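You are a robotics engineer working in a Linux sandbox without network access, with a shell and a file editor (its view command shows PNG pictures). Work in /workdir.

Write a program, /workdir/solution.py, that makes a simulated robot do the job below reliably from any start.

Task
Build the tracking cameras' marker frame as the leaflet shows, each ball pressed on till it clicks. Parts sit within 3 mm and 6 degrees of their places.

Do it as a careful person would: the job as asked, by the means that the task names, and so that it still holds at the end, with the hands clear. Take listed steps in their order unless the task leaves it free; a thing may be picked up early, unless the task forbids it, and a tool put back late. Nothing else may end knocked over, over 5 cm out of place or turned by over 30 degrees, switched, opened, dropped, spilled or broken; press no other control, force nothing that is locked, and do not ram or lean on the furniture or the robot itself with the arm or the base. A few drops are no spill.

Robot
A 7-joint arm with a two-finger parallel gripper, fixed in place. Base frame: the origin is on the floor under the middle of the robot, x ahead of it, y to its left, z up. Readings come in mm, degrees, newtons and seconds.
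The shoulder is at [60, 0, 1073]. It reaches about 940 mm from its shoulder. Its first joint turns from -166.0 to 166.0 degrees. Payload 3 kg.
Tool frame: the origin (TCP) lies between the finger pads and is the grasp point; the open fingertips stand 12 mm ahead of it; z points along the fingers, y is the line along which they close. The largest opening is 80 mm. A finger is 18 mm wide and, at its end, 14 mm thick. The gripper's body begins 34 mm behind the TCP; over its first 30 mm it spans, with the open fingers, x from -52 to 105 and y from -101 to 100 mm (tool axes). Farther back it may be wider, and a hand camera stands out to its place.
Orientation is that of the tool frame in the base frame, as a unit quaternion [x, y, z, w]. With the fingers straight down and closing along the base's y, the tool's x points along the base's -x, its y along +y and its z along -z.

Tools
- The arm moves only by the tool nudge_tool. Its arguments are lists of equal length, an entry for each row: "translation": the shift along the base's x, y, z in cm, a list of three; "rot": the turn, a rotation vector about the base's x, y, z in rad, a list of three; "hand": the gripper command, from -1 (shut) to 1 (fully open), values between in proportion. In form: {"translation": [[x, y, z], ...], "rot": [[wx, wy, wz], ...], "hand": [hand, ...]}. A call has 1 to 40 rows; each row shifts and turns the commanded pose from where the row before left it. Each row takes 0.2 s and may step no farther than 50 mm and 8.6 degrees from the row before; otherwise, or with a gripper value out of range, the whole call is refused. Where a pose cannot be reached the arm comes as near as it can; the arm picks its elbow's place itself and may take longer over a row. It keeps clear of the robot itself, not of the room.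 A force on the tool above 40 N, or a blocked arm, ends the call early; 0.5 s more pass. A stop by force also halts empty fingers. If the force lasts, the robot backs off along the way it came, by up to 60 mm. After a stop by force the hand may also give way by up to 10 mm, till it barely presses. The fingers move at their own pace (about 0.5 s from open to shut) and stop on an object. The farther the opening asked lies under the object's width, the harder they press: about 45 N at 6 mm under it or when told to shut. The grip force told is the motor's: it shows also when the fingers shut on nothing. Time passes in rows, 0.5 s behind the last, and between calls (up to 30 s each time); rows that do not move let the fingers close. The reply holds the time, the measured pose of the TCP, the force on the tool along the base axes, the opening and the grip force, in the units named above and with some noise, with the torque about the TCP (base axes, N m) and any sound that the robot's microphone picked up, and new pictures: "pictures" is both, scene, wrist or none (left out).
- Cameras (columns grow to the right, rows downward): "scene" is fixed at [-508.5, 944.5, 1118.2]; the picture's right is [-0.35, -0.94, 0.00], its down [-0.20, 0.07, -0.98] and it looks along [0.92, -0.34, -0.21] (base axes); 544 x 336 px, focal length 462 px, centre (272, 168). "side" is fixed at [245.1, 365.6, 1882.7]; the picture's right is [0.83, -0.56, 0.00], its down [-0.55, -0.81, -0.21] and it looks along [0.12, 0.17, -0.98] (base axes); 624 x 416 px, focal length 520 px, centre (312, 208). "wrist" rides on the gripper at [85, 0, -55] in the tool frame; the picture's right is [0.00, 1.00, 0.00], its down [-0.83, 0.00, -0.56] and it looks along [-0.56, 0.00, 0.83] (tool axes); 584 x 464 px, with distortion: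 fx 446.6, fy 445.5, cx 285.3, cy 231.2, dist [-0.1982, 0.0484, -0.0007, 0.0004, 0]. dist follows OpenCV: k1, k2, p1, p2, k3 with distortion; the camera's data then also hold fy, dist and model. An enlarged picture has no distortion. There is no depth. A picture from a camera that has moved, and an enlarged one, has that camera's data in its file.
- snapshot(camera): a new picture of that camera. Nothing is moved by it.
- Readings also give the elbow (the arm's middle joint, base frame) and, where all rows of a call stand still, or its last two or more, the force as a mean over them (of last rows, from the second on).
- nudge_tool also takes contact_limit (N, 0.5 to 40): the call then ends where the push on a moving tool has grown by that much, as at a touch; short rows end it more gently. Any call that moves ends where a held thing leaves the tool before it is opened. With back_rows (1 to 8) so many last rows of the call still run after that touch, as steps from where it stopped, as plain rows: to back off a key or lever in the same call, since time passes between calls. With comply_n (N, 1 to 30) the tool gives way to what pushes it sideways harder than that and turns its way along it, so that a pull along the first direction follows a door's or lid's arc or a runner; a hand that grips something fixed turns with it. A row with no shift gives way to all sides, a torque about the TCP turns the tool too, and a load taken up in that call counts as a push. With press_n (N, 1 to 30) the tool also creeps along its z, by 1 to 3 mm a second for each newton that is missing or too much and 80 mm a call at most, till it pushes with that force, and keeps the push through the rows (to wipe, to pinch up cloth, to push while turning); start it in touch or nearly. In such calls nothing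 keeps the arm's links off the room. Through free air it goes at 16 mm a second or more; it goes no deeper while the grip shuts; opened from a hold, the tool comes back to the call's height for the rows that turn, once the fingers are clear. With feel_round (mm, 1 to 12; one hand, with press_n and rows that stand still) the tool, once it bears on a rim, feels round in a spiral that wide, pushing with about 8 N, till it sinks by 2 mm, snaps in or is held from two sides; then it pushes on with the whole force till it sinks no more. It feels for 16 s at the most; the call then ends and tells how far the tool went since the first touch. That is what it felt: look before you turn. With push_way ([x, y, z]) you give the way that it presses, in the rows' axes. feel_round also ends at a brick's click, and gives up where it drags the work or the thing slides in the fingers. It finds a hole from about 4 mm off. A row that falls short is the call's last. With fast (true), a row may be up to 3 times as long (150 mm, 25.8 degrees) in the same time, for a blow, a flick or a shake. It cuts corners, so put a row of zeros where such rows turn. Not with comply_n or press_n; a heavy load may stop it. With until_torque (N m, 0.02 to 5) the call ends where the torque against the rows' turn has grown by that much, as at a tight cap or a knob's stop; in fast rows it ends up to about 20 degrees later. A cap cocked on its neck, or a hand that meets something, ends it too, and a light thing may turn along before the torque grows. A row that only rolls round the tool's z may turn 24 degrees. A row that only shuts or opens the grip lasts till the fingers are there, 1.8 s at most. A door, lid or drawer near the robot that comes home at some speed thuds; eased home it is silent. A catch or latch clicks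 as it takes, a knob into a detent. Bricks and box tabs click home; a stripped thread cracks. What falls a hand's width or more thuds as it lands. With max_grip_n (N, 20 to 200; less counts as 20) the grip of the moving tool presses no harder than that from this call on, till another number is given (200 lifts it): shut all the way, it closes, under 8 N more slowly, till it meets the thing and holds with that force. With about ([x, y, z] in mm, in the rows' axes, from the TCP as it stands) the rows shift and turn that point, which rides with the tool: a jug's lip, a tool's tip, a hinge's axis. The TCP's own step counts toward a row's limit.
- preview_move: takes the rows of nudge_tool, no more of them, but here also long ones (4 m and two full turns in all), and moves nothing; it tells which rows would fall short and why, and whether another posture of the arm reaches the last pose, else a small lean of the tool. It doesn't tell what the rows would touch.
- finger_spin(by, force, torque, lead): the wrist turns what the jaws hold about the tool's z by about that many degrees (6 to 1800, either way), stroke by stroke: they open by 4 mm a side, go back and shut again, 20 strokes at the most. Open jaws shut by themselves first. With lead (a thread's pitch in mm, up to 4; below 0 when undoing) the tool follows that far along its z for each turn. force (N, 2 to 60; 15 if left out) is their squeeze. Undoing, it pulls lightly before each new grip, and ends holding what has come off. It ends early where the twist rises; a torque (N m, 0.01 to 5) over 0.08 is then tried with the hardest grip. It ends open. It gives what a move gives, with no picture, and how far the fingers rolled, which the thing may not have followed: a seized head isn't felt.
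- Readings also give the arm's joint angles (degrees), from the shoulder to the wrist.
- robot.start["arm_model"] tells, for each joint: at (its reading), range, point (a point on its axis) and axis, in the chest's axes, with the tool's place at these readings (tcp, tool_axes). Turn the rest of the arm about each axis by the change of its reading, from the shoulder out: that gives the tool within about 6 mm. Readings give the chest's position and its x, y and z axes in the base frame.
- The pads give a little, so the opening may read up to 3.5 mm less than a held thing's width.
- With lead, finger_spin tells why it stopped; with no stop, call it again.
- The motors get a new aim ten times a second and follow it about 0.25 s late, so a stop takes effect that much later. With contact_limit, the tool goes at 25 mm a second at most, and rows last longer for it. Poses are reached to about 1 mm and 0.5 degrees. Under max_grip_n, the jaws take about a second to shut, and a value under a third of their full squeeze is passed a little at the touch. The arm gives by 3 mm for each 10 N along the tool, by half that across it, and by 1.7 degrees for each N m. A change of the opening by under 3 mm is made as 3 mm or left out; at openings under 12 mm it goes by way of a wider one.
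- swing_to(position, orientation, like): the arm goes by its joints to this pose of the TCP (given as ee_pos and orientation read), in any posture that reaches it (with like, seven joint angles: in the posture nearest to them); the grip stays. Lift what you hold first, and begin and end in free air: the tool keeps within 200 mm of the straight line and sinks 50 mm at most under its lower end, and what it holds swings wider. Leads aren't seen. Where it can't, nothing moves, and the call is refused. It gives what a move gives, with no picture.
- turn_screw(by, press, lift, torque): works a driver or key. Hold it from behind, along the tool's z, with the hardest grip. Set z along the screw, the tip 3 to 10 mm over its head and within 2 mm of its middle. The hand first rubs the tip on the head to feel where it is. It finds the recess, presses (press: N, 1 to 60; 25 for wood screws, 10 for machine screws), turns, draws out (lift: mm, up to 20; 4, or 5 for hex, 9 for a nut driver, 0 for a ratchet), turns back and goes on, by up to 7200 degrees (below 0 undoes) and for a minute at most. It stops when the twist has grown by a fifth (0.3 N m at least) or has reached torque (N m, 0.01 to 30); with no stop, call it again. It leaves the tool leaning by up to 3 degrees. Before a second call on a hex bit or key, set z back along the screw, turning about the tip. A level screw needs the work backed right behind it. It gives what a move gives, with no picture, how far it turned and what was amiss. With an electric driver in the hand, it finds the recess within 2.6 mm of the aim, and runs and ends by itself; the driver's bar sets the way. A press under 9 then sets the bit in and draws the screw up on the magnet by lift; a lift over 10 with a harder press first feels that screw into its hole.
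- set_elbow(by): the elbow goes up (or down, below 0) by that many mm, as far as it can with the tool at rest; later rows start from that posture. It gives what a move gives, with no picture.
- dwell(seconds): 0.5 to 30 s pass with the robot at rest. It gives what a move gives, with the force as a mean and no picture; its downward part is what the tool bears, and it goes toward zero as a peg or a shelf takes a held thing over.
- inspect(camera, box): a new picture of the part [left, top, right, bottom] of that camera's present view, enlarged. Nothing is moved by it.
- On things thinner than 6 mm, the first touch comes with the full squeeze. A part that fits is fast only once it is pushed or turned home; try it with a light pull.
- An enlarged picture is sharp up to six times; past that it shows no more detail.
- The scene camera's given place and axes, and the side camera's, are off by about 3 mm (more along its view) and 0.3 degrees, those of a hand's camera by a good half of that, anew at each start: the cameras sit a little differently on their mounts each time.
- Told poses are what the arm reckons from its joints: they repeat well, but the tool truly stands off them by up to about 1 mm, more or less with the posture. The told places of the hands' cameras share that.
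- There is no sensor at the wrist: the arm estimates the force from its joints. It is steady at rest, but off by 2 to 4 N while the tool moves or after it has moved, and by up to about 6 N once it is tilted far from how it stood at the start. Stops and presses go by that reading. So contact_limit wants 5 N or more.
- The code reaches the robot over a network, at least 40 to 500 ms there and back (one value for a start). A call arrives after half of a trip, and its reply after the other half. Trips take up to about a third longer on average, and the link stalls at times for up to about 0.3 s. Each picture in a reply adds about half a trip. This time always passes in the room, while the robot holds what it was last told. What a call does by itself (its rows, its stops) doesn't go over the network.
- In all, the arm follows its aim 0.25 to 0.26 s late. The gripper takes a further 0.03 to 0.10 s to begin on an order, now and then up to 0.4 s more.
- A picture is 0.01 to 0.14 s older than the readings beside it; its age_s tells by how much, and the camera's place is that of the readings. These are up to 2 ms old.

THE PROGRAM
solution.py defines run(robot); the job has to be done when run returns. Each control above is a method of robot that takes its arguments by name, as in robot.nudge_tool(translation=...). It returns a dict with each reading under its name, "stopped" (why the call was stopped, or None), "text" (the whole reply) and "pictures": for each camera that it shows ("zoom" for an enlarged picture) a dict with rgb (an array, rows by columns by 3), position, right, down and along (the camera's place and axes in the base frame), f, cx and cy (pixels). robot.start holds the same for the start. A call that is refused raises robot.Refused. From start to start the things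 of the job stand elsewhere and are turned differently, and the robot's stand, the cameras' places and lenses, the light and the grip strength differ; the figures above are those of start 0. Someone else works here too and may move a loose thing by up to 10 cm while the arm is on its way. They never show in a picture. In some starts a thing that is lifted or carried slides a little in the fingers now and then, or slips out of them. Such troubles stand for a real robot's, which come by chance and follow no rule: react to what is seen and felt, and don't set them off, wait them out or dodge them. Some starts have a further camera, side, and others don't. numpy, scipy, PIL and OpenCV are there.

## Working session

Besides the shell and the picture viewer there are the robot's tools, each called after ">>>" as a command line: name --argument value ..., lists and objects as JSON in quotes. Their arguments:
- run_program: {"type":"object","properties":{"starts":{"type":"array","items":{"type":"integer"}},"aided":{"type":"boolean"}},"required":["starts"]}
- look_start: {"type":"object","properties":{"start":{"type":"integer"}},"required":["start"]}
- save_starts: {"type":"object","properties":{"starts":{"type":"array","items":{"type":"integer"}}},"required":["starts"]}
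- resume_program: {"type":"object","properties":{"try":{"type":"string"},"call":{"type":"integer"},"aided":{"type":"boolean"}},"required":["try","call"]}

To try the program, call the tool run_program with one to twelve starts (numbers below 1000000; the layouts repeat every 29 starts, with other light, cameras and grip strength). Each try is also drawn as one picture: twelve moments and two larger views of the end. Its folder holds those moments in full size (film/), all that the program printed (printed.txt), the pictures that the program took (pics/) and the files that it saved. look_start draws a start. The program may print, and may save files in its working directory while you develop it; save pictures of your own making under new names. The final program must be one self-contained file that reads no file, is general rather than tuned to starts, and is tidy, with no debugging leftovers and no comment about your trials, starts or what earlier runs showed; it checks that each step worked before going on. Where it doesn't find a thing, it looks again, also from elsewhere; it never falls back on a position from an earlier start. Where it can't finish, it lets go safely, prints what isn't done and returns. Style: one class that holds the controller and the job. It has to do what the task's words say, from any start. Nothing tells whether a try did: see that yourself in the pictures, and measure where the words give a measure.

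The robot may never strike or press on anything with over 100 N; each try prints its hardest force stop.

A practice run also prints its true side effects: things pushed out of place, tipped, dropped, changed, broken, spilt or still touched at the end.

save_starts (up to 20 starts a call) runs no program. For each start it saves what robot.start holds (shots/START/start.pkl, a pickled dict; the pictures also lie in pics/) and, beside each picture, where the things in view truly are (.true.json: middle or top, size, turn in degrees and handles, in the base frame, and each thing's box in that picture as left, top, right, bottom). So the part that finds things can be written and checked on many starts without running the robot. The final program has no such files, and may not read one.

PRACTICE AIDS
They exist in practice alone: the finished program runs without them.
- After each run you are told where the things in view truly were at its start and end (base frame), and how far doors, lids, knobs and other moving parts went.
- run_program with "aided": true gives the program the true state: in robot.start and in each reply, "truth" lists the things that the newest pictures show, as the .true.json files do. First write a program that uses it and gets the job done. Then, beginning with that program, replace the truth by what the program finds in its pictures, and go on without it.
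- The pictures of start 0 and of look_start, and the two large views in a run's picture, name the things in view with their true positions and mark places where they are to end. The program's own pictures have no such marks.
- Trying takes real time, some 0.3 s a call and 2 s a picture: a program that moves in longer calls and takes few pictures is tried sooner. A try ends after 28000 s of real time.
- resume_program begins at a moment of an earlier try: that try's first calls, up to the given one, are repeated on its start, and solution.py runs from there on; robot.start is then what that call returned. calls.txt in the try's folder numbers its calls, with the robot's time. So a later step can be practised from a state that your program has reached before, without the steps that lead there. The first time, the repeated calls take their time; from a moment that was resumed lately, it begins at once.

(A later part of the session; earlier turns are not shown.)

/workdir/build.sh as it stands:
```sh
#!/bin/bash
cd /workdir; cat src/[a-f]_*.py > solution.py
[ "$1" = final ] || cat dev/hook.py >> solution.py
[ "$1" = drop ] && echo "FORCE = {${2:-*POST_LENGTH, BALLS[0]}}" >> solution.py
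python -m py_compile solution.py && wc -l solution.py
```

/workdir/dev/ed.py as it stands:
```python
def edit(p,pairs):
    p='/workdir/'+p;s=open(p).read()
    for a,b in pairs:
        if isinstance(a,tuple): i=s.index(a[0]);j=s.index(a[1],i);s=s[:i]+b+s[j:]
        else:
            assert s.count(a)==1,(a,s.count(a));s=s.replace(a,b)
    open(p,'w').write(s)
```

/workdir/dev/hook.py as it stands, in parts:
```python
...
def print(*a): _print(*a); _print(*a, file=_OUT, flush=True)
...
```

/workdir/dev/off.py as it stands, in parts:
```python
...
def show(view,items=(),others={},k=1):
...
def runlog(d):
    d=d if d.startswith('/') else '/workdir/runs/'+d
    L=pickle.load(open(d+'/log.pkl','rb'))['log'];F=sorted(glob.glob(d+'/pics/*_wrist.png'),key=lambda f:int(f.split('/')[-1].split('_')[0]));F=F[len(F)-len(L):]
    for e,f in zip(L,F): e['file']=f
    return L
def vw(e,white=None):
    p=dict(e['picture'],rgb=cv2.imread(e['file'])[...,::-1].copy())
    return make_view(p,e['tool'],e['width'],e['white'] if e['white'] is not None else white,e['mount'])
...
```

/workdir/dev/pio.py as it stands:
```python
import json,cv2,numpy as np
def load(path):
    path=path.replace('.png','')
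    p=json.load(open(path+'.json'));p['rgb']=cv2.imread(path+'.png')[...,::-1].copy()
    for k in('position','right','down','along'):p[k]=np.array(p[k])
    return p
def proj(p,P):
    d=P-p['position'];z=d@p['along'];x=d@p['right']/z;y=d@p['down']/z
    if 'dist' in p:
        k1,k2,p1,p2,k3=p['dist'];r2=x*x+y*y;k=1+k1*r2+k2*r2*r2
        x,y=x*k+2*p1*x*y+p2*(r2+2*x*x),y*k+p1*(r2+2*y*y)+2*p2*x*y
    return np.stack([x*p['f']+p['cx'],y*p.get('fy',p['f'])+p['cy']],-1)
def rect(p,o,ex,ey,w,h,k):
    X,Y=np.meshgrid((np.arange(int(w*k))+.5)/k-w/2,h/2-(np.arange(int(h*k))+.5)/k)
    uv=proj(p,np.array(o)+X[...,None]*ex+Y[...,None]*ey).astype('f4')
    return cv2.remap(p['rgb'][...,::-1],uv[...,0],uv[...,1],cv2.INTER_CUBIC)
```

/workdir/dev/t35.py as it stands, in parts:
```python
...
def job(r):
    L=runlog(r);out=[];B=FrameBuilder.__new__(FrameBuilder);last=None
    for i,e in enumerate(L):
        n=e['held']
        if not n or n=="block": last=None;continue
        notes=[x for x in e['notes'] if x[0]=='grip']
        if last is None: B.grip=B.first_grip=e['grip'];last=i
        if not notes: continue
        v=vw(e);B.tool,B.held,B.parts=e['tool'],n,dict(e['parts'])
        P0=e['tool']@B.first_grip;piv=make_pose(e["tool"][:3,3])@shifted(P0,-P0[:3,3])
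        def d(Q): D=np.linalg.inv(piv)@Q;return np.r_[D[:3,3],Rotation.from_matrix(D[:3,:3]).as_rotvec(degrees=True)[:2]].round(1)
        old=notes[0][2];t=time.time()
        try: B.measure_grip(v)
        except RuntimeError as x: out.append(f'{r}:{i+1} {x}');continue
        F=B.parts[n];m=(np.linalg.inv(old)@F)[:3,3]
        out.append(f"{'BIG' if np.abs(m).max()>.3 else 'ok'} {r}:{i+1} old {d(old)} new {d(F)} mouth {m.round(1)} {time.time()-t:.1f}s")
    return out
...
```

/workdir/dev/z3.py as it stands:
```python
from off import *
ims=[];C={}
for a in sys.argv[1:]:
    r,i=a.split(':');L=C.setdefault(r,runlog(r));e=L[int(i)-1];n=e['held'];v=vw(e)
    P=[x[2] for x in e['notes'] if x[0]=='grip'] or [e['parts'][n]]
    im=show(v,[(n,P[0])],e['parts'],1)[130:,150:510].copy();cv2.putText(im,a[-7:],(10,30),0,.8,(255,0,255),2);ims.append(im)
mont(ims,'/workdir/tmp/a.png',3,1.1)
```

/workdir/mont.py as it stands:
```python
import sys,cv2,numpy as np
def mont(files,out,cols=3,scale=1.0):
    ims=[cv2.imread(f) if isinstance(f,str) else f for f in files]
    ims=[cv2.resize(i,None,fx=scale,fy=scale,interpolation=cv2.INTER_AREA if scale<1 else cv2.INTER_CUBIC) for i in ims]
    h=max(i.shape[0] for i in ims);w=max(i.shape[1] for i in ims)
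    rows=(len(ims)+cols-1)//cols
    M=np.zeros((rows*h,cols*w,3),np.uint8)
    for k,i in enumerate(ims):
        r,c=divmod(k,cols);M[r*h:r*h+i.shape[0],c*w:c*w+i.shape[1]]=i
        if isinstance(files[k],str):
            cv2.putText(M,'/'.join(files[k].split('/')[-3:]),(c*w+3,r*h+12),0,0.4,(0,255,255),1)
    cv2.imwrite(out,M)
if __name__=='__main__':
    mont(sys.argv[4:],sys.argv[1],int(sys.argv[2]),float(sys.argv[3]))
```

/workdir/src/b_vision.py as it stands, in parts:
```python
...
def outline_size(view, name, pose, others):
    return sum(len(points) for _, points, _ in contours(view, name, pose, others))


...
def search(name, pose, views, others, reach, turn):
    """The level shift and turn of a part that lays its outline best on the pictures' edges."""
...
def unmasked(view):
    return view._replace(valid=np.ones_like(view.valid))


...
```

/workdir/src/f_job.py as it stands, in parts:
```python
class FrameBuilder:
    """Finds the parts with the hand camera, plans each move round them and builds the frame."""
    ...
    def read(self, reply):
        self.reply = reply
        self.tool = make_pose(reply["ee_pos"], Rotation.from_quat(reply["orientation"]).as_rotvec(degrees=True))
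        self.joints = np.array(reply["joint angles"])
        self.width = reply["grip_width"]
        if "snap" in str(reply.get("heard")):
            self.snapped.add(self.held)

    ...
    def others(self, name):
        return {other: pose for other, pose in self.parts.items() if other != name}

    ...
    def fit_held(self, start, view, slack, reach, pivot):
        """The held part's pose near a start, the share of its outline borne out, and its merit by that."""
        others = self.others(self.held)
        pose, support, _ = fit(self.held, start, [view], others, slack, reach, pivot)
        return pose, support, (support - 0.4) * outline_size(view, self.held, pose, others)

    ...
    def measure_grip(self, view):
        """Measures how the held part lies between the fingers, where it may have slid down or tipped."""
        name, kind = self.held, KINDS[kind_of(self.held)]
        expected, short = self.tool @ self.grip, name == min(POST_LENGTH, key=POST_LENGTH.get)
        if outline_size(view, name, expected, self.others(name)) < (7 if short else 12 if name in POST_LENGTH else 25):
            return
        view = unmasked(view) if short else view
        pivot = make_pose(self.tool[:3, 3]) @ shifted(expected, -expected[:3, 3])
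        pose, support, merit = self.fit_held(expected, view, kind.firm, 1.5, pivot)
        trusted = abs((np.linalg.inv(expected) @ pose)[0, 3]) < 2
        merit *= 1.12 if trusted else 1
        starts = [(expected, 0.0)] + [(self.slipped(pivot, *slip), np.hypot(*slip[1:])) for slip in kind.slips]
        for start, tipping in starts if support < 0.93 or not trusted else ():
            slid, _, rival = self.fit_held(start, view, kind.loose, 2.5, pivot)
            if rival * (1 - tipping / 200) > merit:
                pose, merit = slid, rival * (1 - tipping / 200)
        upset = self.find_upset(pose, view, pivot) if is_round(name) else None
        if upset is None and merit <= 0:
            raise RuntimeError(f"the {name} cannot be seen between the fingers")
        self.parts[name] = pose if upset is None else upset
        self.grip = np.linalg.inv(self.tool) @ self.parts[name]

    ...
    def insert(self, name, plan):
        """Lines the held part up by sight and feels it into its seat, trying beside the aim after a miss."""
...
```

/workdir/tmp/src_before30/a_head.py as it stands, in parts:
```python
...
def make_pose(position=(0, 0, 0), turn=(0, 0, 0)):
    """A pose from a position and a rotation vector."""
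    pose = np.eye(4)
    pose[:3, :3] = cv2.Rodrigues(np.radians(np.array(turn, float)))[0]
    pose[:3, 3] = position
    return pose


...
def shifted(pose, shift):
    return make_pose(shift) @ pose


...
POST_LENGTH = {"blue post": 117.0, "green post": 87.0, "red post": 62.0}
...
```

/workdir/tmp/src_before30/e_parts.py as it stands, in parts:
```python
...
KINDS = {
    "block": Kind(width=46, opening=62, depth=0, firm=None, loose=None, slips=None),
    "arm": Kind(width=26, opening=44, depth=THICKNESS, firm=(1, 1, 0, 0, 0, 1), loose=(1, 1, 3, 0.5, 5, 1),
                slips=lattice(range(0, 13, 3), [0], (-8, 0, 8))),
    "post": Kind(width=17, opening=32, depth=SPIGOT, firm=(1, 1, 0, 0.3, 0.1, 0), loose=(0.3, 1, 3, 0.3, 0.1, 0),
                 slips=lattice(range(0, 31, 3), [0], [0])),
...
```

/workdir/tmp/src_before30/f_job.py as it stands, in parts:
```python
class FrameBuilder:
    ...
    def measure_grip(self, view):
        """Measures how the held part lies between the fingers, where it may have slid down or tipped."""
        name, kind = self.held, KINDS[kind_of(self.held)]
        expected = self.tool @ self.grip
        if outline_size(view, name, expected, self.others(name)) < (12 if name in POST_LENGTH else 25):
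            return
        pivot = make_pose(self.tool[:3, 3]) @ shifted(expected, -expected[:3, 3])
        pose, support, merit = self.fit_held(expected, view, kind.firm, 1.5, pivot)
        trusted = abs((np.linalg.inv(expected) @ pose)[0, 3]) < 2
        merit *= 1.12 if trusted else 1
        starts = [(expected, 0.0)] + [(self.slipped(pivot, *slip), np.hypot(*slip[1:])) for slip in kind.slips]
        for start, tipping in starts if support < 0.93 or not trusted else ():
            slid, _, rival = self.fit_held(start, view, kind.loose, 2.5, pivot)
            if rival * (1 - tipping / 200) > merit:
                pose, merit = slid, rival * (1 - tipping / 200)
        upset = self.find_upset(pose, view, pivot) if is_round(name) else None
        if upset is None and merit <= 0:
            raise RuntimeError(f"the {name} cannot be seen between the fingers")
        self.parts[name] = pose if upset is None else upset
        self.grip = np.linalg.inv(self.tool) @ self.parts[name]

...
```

```bash
cd /workdir/dev && python z3.py 029_start87:77 029_start87:78 028_start72:63 028_start72:64 027_start63:67 029_start95:52 2>&1 | tail -5; grep -E "029_start87|028_start72" ../tmp/t35.txt | cut -c1-160; grep -E "p7[6-9]\]" ../runs/029_start87/trace.txt | cut -c1-150;  grep -E "p6[2-5]\]" ../runs/028_start72/trace.txt | cut -c1-150
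```

```text
Traceback (most recent call last):
  File "/workdir/dev/z3.py", line 5, in <module>
    P=[x[2] for x in e['notes'] if x[0]=='grip'] or [e['parts'][n]]
                                                     ~~~~~~~~~~^^^
KeyError: None
029_start87:78 the red post cannot be seen between the fingers
BIG 029_start87:79 old [ -0.3   0.3 -33.8  -0.    0. ] new [ -0.   -0.3 -33.8   0.    0. ] mouth [ 0.3 -0.7  0. ] 1.3s
ok 029_start87:80 old [ -0.3   0.3 -33.8  -0.    0. ] new [ -0.3   0.3 -33.8  -0.    0. ] mouth [0. 0. 0.] 0.0s
028_start72:64 the red post cannot be seen between the fingers
BIG 028_start72:65 old [  0.4   0.1 -33.9   0.    0. ] new [ -0.5  -0.3 -33.9   0.    0. ] mouth [-0.9 -0.4  0. ] 1.2s
ok 028_start72:66 old [  0.4   0.1 -33.9   0.    0. ] new [  0.4   0.1 -33.9   0.    0. ] mouth [-0.  0.  0.] 0.0s
[494 p76]    loc red post 1 d [ 1.3  -0.52  0.  ] -0.00 sup 1.00 z 0.00
[500 p77]    loc red post 1 d [ 0.01 -0.1   0.  ] -0.00 sup 0.96 z 0.00
[503 p77]    width 16.4 F [0.9, -0.4, -0.1] q [27 43  0 92  2 54 11]
[511 p77]    rows True 21 z 38/75 dq [-7.  0.  7.  0. -3. -1.  2.]
[512 p78]    grip red post d [-0.  0.  0.] [-0.  0. -0.] tcp [ 0.32 -0.34 33.85] 
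[512 p78]    loc red arm 1 d [ 0.09 -0.08  0.  ] 0.30 sup 0.98 z 0.00
[514 p79]    grip red post d [-0.  0.  0.] [-0.  0. -0.] tcp [ 0.32 -0.34 33.85] 
[514 p79]    loc red arm 1 d [-0.15 -0.12  0.  ] 0.02 sup 1.00 z 0.00
[514 p62]    loc red post 1 d [-1.39 -0.24  0.  ] -0.00 sup 1.00 z 0.00
[519 p63]    loc red post 1 d [-0.03 -0.32  0.  ] -0.00 sup 1.00 z 0.00
[522 p63]    width 16.3 F [-0.6, 0.1, -1.1] q [41 59  0 66 12 57 79]
[531 p63]    rows True 17 z 26/75 dq [-3.  0.  3.  0. -2. -0.  1.]
[532 p64]    grip red post d [0. 0. 0.] [ 0. -0.  0.] tcp [-0.37 -0.06 33.87] 
[532 p64]    loc red arm 1 d [-0.59 -0.05  0.  ] 0.14 sup 1.00 z 0.00
[534 p65]    grip red post d [0. 0. 0.] [ 0. -0.  0.] tcp [-0.37 -0.06 33.87] 
[534 p65]    loc red arm 1 d [-0.59 -0.17  0.  ] -0.01 sup 1.00 z 0.00
```

View /workdir/tmp/a.png

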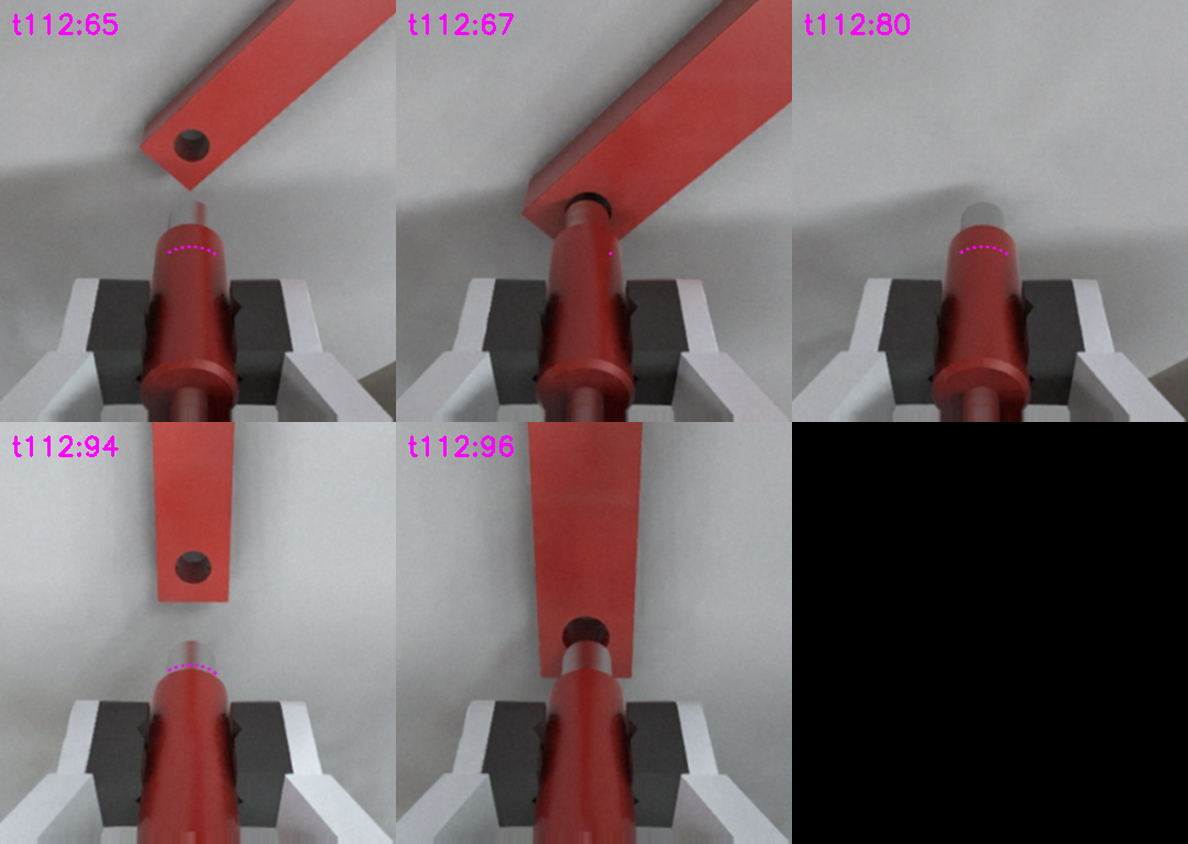

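```bash
cd /workdir/dev && cat > t41.py <<'E'
from off import *
ims=[];C={}
for a in sys.argv[1:]:
    r,i=a.split(':');L=C.setdefault(r,runlog(r));e=L[int(i)-1];n=e['held'];v=unmasked(vw(e))
    B=FrameBuilder.__new__(FrameBuilder);B.grip=B.first_grip=e['grip'];B.tool,B.held,B.parts=e['tool'],n,dict(e['parts'])
    ex=B.tool@B.grip;piv=make_pose(B.tool[:3,3])@shifted(ex,-ex[:3,3])
    P,s,m=B.fit_held(ex,v,KINDS['post'].firm,1.5,piv);print(a,s,m)
    im=show(v,[(n,P)],e['parts'],1)[130:,150:510].copy();cv2.putText(im,a[-7:],(10,30),0,.8,(255,0,255),2);ims.append(im)
mont(ims,'/workdir/tmp/a.png',3,1.1)
E
python t41.py 029_start87:78 029_start87:79 028_start72:64 028_start72:65 027_start63:67 029_start95:52
```

```text
029_start87:78 0.35 -3.0000000000000027
029_start87:79 0.4666666666666667 3.999999999999999
028_start72:64 0.38333333333333336 -0.9999999999999998
028_start72:65 0.45 2.999999999999999
027_start63:67 0.6857142857142857 20.0
029_start95:52 0.5932203389830508 11.399999999999997
```

View /workdir/tmp/a.png

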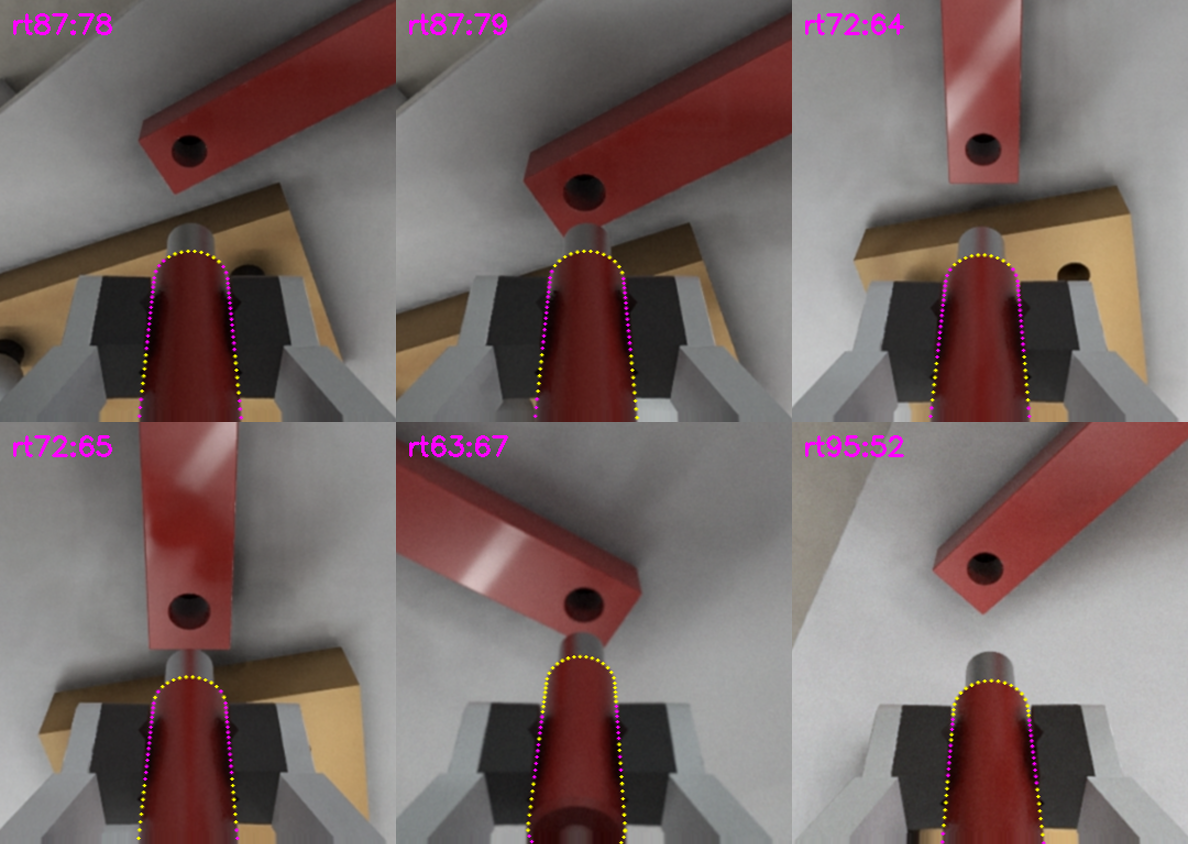

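```bash
cd /workdir && python - <<'E'
import glob,re,collections
S=collections.defaultdict(list)
for d in sorted(glob.glob('runs/02[6-9]_*')+glob.glob('runs/03*')):
    try: T=open(d+'/trace.txt').read().split('\n')
    except: continue
    cur=None;n=0
    for l in T:
        m=re.search(r"TAKE \('(.*?)',\)",l)
        if m: cur=m.group(1);n=0
        if ' from [' in l and 'sink' in l: n+=1
        if 'home True' in l: S[cur].append(n)
for k,v in S.items(): print(k,sorted(collections.Counter(v).items()))
E
```

```text
red arm [(1, 57), (2, 3)]
green arm [(1, 49), (2, 9), (3, 2)]
blue post [(1, 58), (2, 2)]
green post [(1, 58), (2, 1)]
red post [(1, 56), (2, 2), (13, 1)]
first ball [(1, 59)]
second ball [(1, 59)]
third ball [(1, 49), (2, 6), (3, 2), (6, 2)]
```

```bash
cd /workdir && cp tmp/src_before30/*.py src/ && python - <<'E'
import sys
sys.path.insert(0,'dev'); from ed import edit
edit('src/f_job.py',[('''        if outline_size(view, name, expected, self.others(name)) < (12 if name in POST_LENGTH else 25):
            return
''','''        size = outline_size(view, name, expected, self.others(name))
        if size < (7 if name in POST_LENGTH else 25):
            return
'''),
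('''        pose, support, merit = self.fit_held(expected, view, kind.firm, 1.5, pivot)
''','''        # A short post shows too little to be measured, unless it has slid out from between the fingers.
        pose, support, merit = self.fit_held(expected, view, kind.firm, 1.5, pivot) if size >= 12 else (expected, 0, 7)
''')])
E
cd dev && sed -e 's/if not n or n=="block"/if not n or "post" not in n/' t35.py > t40.py && time python t40.py 031 030 029 028 027 026 > ../tmp/t35.txt 2>&1; grep -c '^ok' ../tmp/t35.txt; grep -v '^ok' ../tmp/t35.txt | grep -v '030_start102' | cut -c1-170 | grep -v '^$' | head -70
```

```text
559
BIG 031_start112:65 old [ -0.    0.1 -34.7   0.    0. ] new [  0.    0.3 -43.4   0.   -0. ] mouth [ 0.1  0.2 -8.7] 0.6s
BIG 031_start112:66 old [ -0.    0.1 -34.7  -0.    0. ] new [  0.    0.3 -43.4   0.   -0. ] mouth [ 0.1  0.2 -8.7] 0.6s
BIG 031_start112:80 old [ -0.    0.1 -34.7  -0.    0. ] new [ -0.3   0.2 -43.4   0.   -0. ] mouth [-0.2  0.1 -8.7] 0.4s
BIG 027_start60:61 old [ -0.4   0.  -72.7   0.    0. ] new [ -0.5  -0.1 -66.7   0.   -0. ] mouth [-0.  -0.1  6. ] 1.0s
BIG 027_start60:66 old [  0.5  -0.1 -41.7   0.   -0. ] new [  0.3  -0.1 -42.    0.   -0. ] mouth [-0.2  0.  -0.3] 0.6s
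BIG 027_start62:58 old [ -1.7   0.4 -86.2   0.4   0.6] new [ -1.4   0.8 -85.7   0.8   0.5] mouth [0.3 0.3 0.5] 1.6s
BIG 027_start62:60 old [ -0.6   0.7 -85.8   0.7   0.2] new [ -1.1   0.8 -85.7   0.9   0.5] mouth [-0.5  0.1  0.1] 1.0s
BIG 027_start63:41 old [   0.7    0.  -108.2   -0.    -0.2] new [   0.6    0.  -108.6    0.    -0.4] mouth [-0.1  0.  -0.4] 1.0s
BIG 027_start63:42 old [   0.7   -0.  -108.1   -0.1   -0.2] new [   0.6    0.  -108.6    0.    -0.4] mouth [-0.1  0.1 -0.5] 0.7s
BIG 027_start63:43 old [   0.8   -0.1 -108.    -0.1   -0.1] new [   0.7    0.  -108.6   -0.    -0.5] mouth [-0.2  0.1 -0.6] 0.7s
BIG 026_start47:51 old [ -0.4  -0.2 -68.1   0.2   0. ] new [ -0.9  -0.2 -68.1   0.2   0. ] mouth [-0.4  0.  -0. ] 0.7s
BIG 026_start51:130 old [ -0.6  -0.3 -66.6  -0.1  -0. ] new [ -0.4  -0.4 -66.2  -0.   -0. ] mouth [ 0.2 -0.   0.4] 1.1s
BIG 026_start51:131 old [ -0.7  -0.4 -66.6  -0.1  -0. ] new [ -0.4  -0.4 -66.2  -0.   -0. ] mouth [0.3 0.  0.4] 1.1s
BIG 026_start51:132 old [ -0.6  -0.5 -66.6  -0.1  -0. ] new [ -0.1  -0.4 -66.2  -0.   -0. ] mouth [0.5 0.1 0.4] 1.1s
BIG 026_start54:79 old [  8.8  -0.6 -92.6   0.    0. ] new [  8.8  -0.1 -92.6   0.3   0. ] mouth [-0.   0.5 -0. ] 0.4s
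real	3m31.511s
user	6m52.939s
sys	0m1.633s
```

```bash
cd /workdir && python - <<'E'
import glob,re,collections
for d in sorted(glob.glob('runs/02[6-9]_*')+glob.glob('runs/03*')):
    try: T=open(d+'/trace.txt').read().split('\n')
    except: continue
    cur=None;n=0;buf=[]
    for l in T:
        m=re.search(r"TAKE \('(.*?)',\)",l)
        if m: cur=m.group(1);n=0;buf=[]
        buf.append(l)
        if ' from [' in l and 'sink' in l: n+=1
        if 'home True' in l and cur=='third ball' and n>2:
            print(d);print('\n'.join(b[:150] for b in buf if 'grip third' not in b or 'TAKE' in b))
E
```

```text
runs/026_start54
[891 p110] TAKE ('third ball',) () cost 0.7 cpu 0.0 grip [ 0.  0. 19.] tilt 10 [710.33 231.53] -64 -> [472.13 632.03] -41
[897 p111]    loc third ball 1 d [ 1.32  1.06 -0.07] -0.00 sup 1.00 z 22.04
[902 p112]    loc third ball 2 d [ 0.   -0.04  0.17] -0.00 sup 1.00 z 22.21
[904 p112]    width 22.9 F [-0.2, 0.6, -0.9] q [ 20  44   1  93 -16  44 -84]
[921 p112]    rows True 36 z 74/134 dq [ -8.   1.  12.  -0. -10.   1.   4.]
[923 p113]    loc red post 1 d [ 1.05 -0.65 -0.  ] -0.00 sup 1.00 z 3.50
[925 p114]    loc red post 2 d [-0.    0.2   0.13] -0.00 sup 1.00 z 3.63
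[928 p115]    loc red post 3 d [-0.14  0.15  0.04] -0.00 sup 1.00 z 3.68
[936 p115]    sink 2.7/6.0 lag 2.1 F [-0.5, 0.8, 3.6] drift [-0.2  0.1] from [-0.03  0.18 -0.3 ] [ 0.18 -0.49 -0.42]
[938 p116]    loc red post 4 d [ 0.07 -0.25  0.08] -0.00 sup 1.00 z 3.76
[952 p116]    sink 2.9/6.0 lag 1.9 F [-0.9, 1.2, 4.5] drift [0.1 0. ] from [-0.08  0.15  0.22] [-0.2  -0.27 -0.31]
[955 p117]    loc red post 5 d [-0.09 -0.2   0.03] -0.00 sup 1.00 z 3.79
[980 p117]    sink 6.6/6.0 lag 0.3 F [-1.6, 0.5, 0.3] drift [-0.2 -0.1] from [-0.1  -0.14  0.47] [ 0.68 -0.76 -0.3 ]
[990 p117]    home True over -0.1 [-2.4, -0.7, 17.5] snap
runs/028_start77
[609 p80] TAKE ('third ball',) () cost 0.8 cpu 0.0 grip [ 0.   0.  18.5] tilt 10 [628.74 332.42] -22 -> [101.68 756.54] -8
[612 p81]    loc third ball 1 d [-0.42  0.46  0.  ] 0.00 sup 1.00 z 22.00
[616 p82]    loc third ball 1 d [0.12 0.06 0.  ] -0.00 sup 0.95 z 22.00
[619 p82]    width 23.0 F [1.1, -0.9, 1.0] q [  31   38    0  106  -16   31 -114]
[637 p82]    rows True 51 z 38/134 dq [-7.  1. 11. -1. -9.  1.  4.]
[638 p83]    loc red post 1 d [-0.3   0.85  0.  ] 0.00 sup 1.00 z 4.00
[640 p84]    loc red post 1 d [ 0.15 -0.04  0.  ] 0.00 sup 0.96 z 4.00
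[642 p85]    loc red post 1 d [ 0.29 -0.06  0.  ] 0.00 sup 0.96 z 4.00
[658 p85]    sink 2.4/6.0 lag 2.0 F [0.5, -2.0, 3.9] drift [0.1 0. ] from [ 0.24  0.29 -0.2 ] [-0.04  0.34  0.04]
[659 p86]    loc red post 1 d [0.06 0.09 0.  ] -0.00 sup 1.00 z 4.00
[665 p86]    sink 2.2/6.0 lag 2.0 F [1.1, -2.6, 5.6] drift [-0.2  0.3] from [-0.    0.05 -0.6 ] [-0.03  0.46  0.04]
[668 p87]    loc red post 1 d [-0.12 -0.07  0.  ] -0.00 sup 1.00 z 4.00
[682 p87]    sink 6.2/6.0 lag 0.2 F [-0.1, -0.1, -0.5] drift [-0.3 -0.1] from [-0.07 -0.09  0.6 ] [0.08 0.35 0.05]
[690 p87]    home True over -0.0 [-0.4, -4.3, 13.9] snap
runs/029_start93
[958 p121] TAKE ('third ball',) () cost 0.9 cpu 0.0 grip [ 0.   0.  18.5] tilt 10 [712.06  46.62] -58 -> [741.75 367.62] -44
[961 p122]    loc third ball 1 d [-1.3   0.31  0.  ] -0.00 sup 1.00 z 22.00
[968 p123]    loc third ball 1 d [0.07 0.2  0.  ] 0.00 sup 0.97 z 22.00
[971 p123]    width 22.7 F [-1.1, -1.5, -1.3] q [   6   37    0  106  -16   33 -103]
[983 p123]    rows True 26 z 86/134 dq [-5.  0.  8.  0. -7.  1.  3.]
[984 p124]    loc red post 1 d [-0.25  0.88  0.  ] 0.00 sup 1.00 z 4.00
[986 p125]    loc red post 1 d [0.   0.08 0.  ] 0.00 sup 1.00 z 4.00
[987 p126]    loc red post 1 d [0.15 0.06 0.  ] 0.00 sup 1.00 z 4.00
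[1004 p126]    sink 3.1/6.0 lag 1.9 F [-1.0, 0.8, 3.2] drift [0.4 0.5] from [-0.13 -0.18  0.1 ] [ 0.23  0.28 -0.26]
[1006 p127]    loc red post 1 d [-0.1  -0.12  0.  ] 0.00 sup 1.00 z 4.00
[1022 p127]    sink 2.6/6.0 lag 1.9 F [-1.1, 1.3, 4.2] drift [0.  0.4] from [ 0.42  0.2  -0.4 ] [ 0.2   0.28 -0.26]
[1024 p128]    loc red post 1 d [ 0.1  -0.05  0.  ] 0.00 sup 1.00 z 4.00
[1031 p128]    sink 2.5/6.0 lag 1.8 F [-0.7, 0.2, 3.6] drift [-0.2  0.3] from [ 0.18 -0.02 -0.4 ] [ 0.39  0.28 -0.27]
[1033 p129]    loc red post 1 d [ 0.1 -0.1  0. ] 0.00 sup 1.00 z 4.00
[1044 p129]    sink 3.1/6.0 lag 2.3 F [-1.8, -0.1, 4.3] drift [-0.1  0.6] from [-0.09 -0.16  0.2 ] [ 0.4   0.29 -0.27]
[1046 p130]    loc red post 1 d [-0.2   0.07  0.  ] 0.00 sup 1.00 z 4.00
[1063 p130]    sink 2.6/6.0 lag 2.0 F [-1.2, 0.5, 3.8] drift [-0.2  0.7] from [ 0.38 -0.24 -0.3 ] [ 0.43  0.29 -0.27]
[1065 p131]    loc red post 1 d [ 0.1  -0.09  0.  ] 0.00 sup 1.00 z 4.00
[1083 p131]    sink 6.0/6.0 lag 0.1 F [-1.6, 0.9, 0.8] drift [0.1 0.4] from [-0.19 -0.27 -0.6 ] [ 0.35  0.3  -0.27]
[1091 p131]    home True over -0.1 [-3.2, -1.2, 16.9] snap
runs/031_start112
[900 p109] TAKE ('third ball',) () cost 0.8 cpu 0.0 grip [ 0.   0.  18.5] tilt 10 [676.32 269.69] -34 -> [470.11 624.28] -39
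[903 p110]    loc third ball 1 d [-0.06  1.27  0.  ] 0.00 sup 0.97 z 22.00
[910 p111]    loc third ball 1 d [-0.53  0.27  0.  ] -0.00 sup 0.94 z 22.00
[912 p111]    width 22.8 F [-1.1, -1.2, 2.0] q [  26   40   -1  102  -14   34 -110]
[927 p111]    rows True 32 z 74/134 dq [-4. -0.  5.  0. -4.  0.  2.]
[928 p112]    loc red post 1 d [-0.69 -0.16  0.  ] 0.00 sup 1.00 z 4.00
[930 p113]    loc red post 1 d [ 0.11 -0.26  0.  ] -0.00 sup 0.96 z 4.00
[933 p114]    loc red post 1 d [-0.04 -0.1   0.  ] -0.00 sup 0.96 z 4.00
[948 p114]    sink 3.6/6.0 lag 2.3 F [-0.8, 0.1, 3.5] drift [-0.4  1. ] from [-0.13 -0.03  0.41] [ 0.1   0.3  -0.07]
[950 p115]    loc red post 1 d [ 0.17 -0.06  0.  ] -0.00 sup 1.00 z 4.00
[966 p115]    sink 2.7/6.0 lag 1.8 F [-1.6, 1.3, 4.2] drift [-0.2 -0.7] from [-0.29  0.62 -0.19] [ 0.08  0.3  -0.07]
[968 p116]    loc red post 1 d [-0.27 -0.    0.  ] -0.00 sup 0.95 z 4.00
[984 p116]    sink 2.2/6.0 lag 2.7 F [-0.6, -1.8, 5.0] drift [0.1 0.2] from [-0.76  0.02 -0.39] [ 0.04  0.31 -0.07]
[986 p117]    loc red post 1 d [0.6  0.14 0.  ] -0.00 sup 1.00 z 4.00
[997 p117]    sink 2.4/6.0 lag 3.1 F [-2.3, -0.8, 6.0] drift [0.3 0.3] from [-0.11 -0.07 -0.19] [-0.12  0.31 -0.06]
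[999 p118]    loc red post 1 d [-0.04  0.15  0.  ] -0.00 sup 1.00 z 4.00
[1015 p118]    sink 3.0/6.0 lag 2.3 F [-0.4, -1.7, 4.7] drift [-0.1  0.3] from [ 0.71 -0.01  0.31] [-0.19  0.31 -0.06]
[1017 p119]    loc red post 1 d [-0.28 -0.16  0.  ] -0.00 sup 1.00 z 4.00
[1030 p119]    sink 6.5/6.0 lag 0.3 F [-2.3, 0.5, 1.5] drift [-0.6 -0.1] from [0.19 0.06 0.01] [-0.31  0.3  -0.06]
[1038 p119]    home True over -0.5 [-2.6, -4.1, 19.7] snap
```

```bash
cd /workdir && awk 'length>120' src/*.py; ./build.sh
```

```text
1833 solution.py
```

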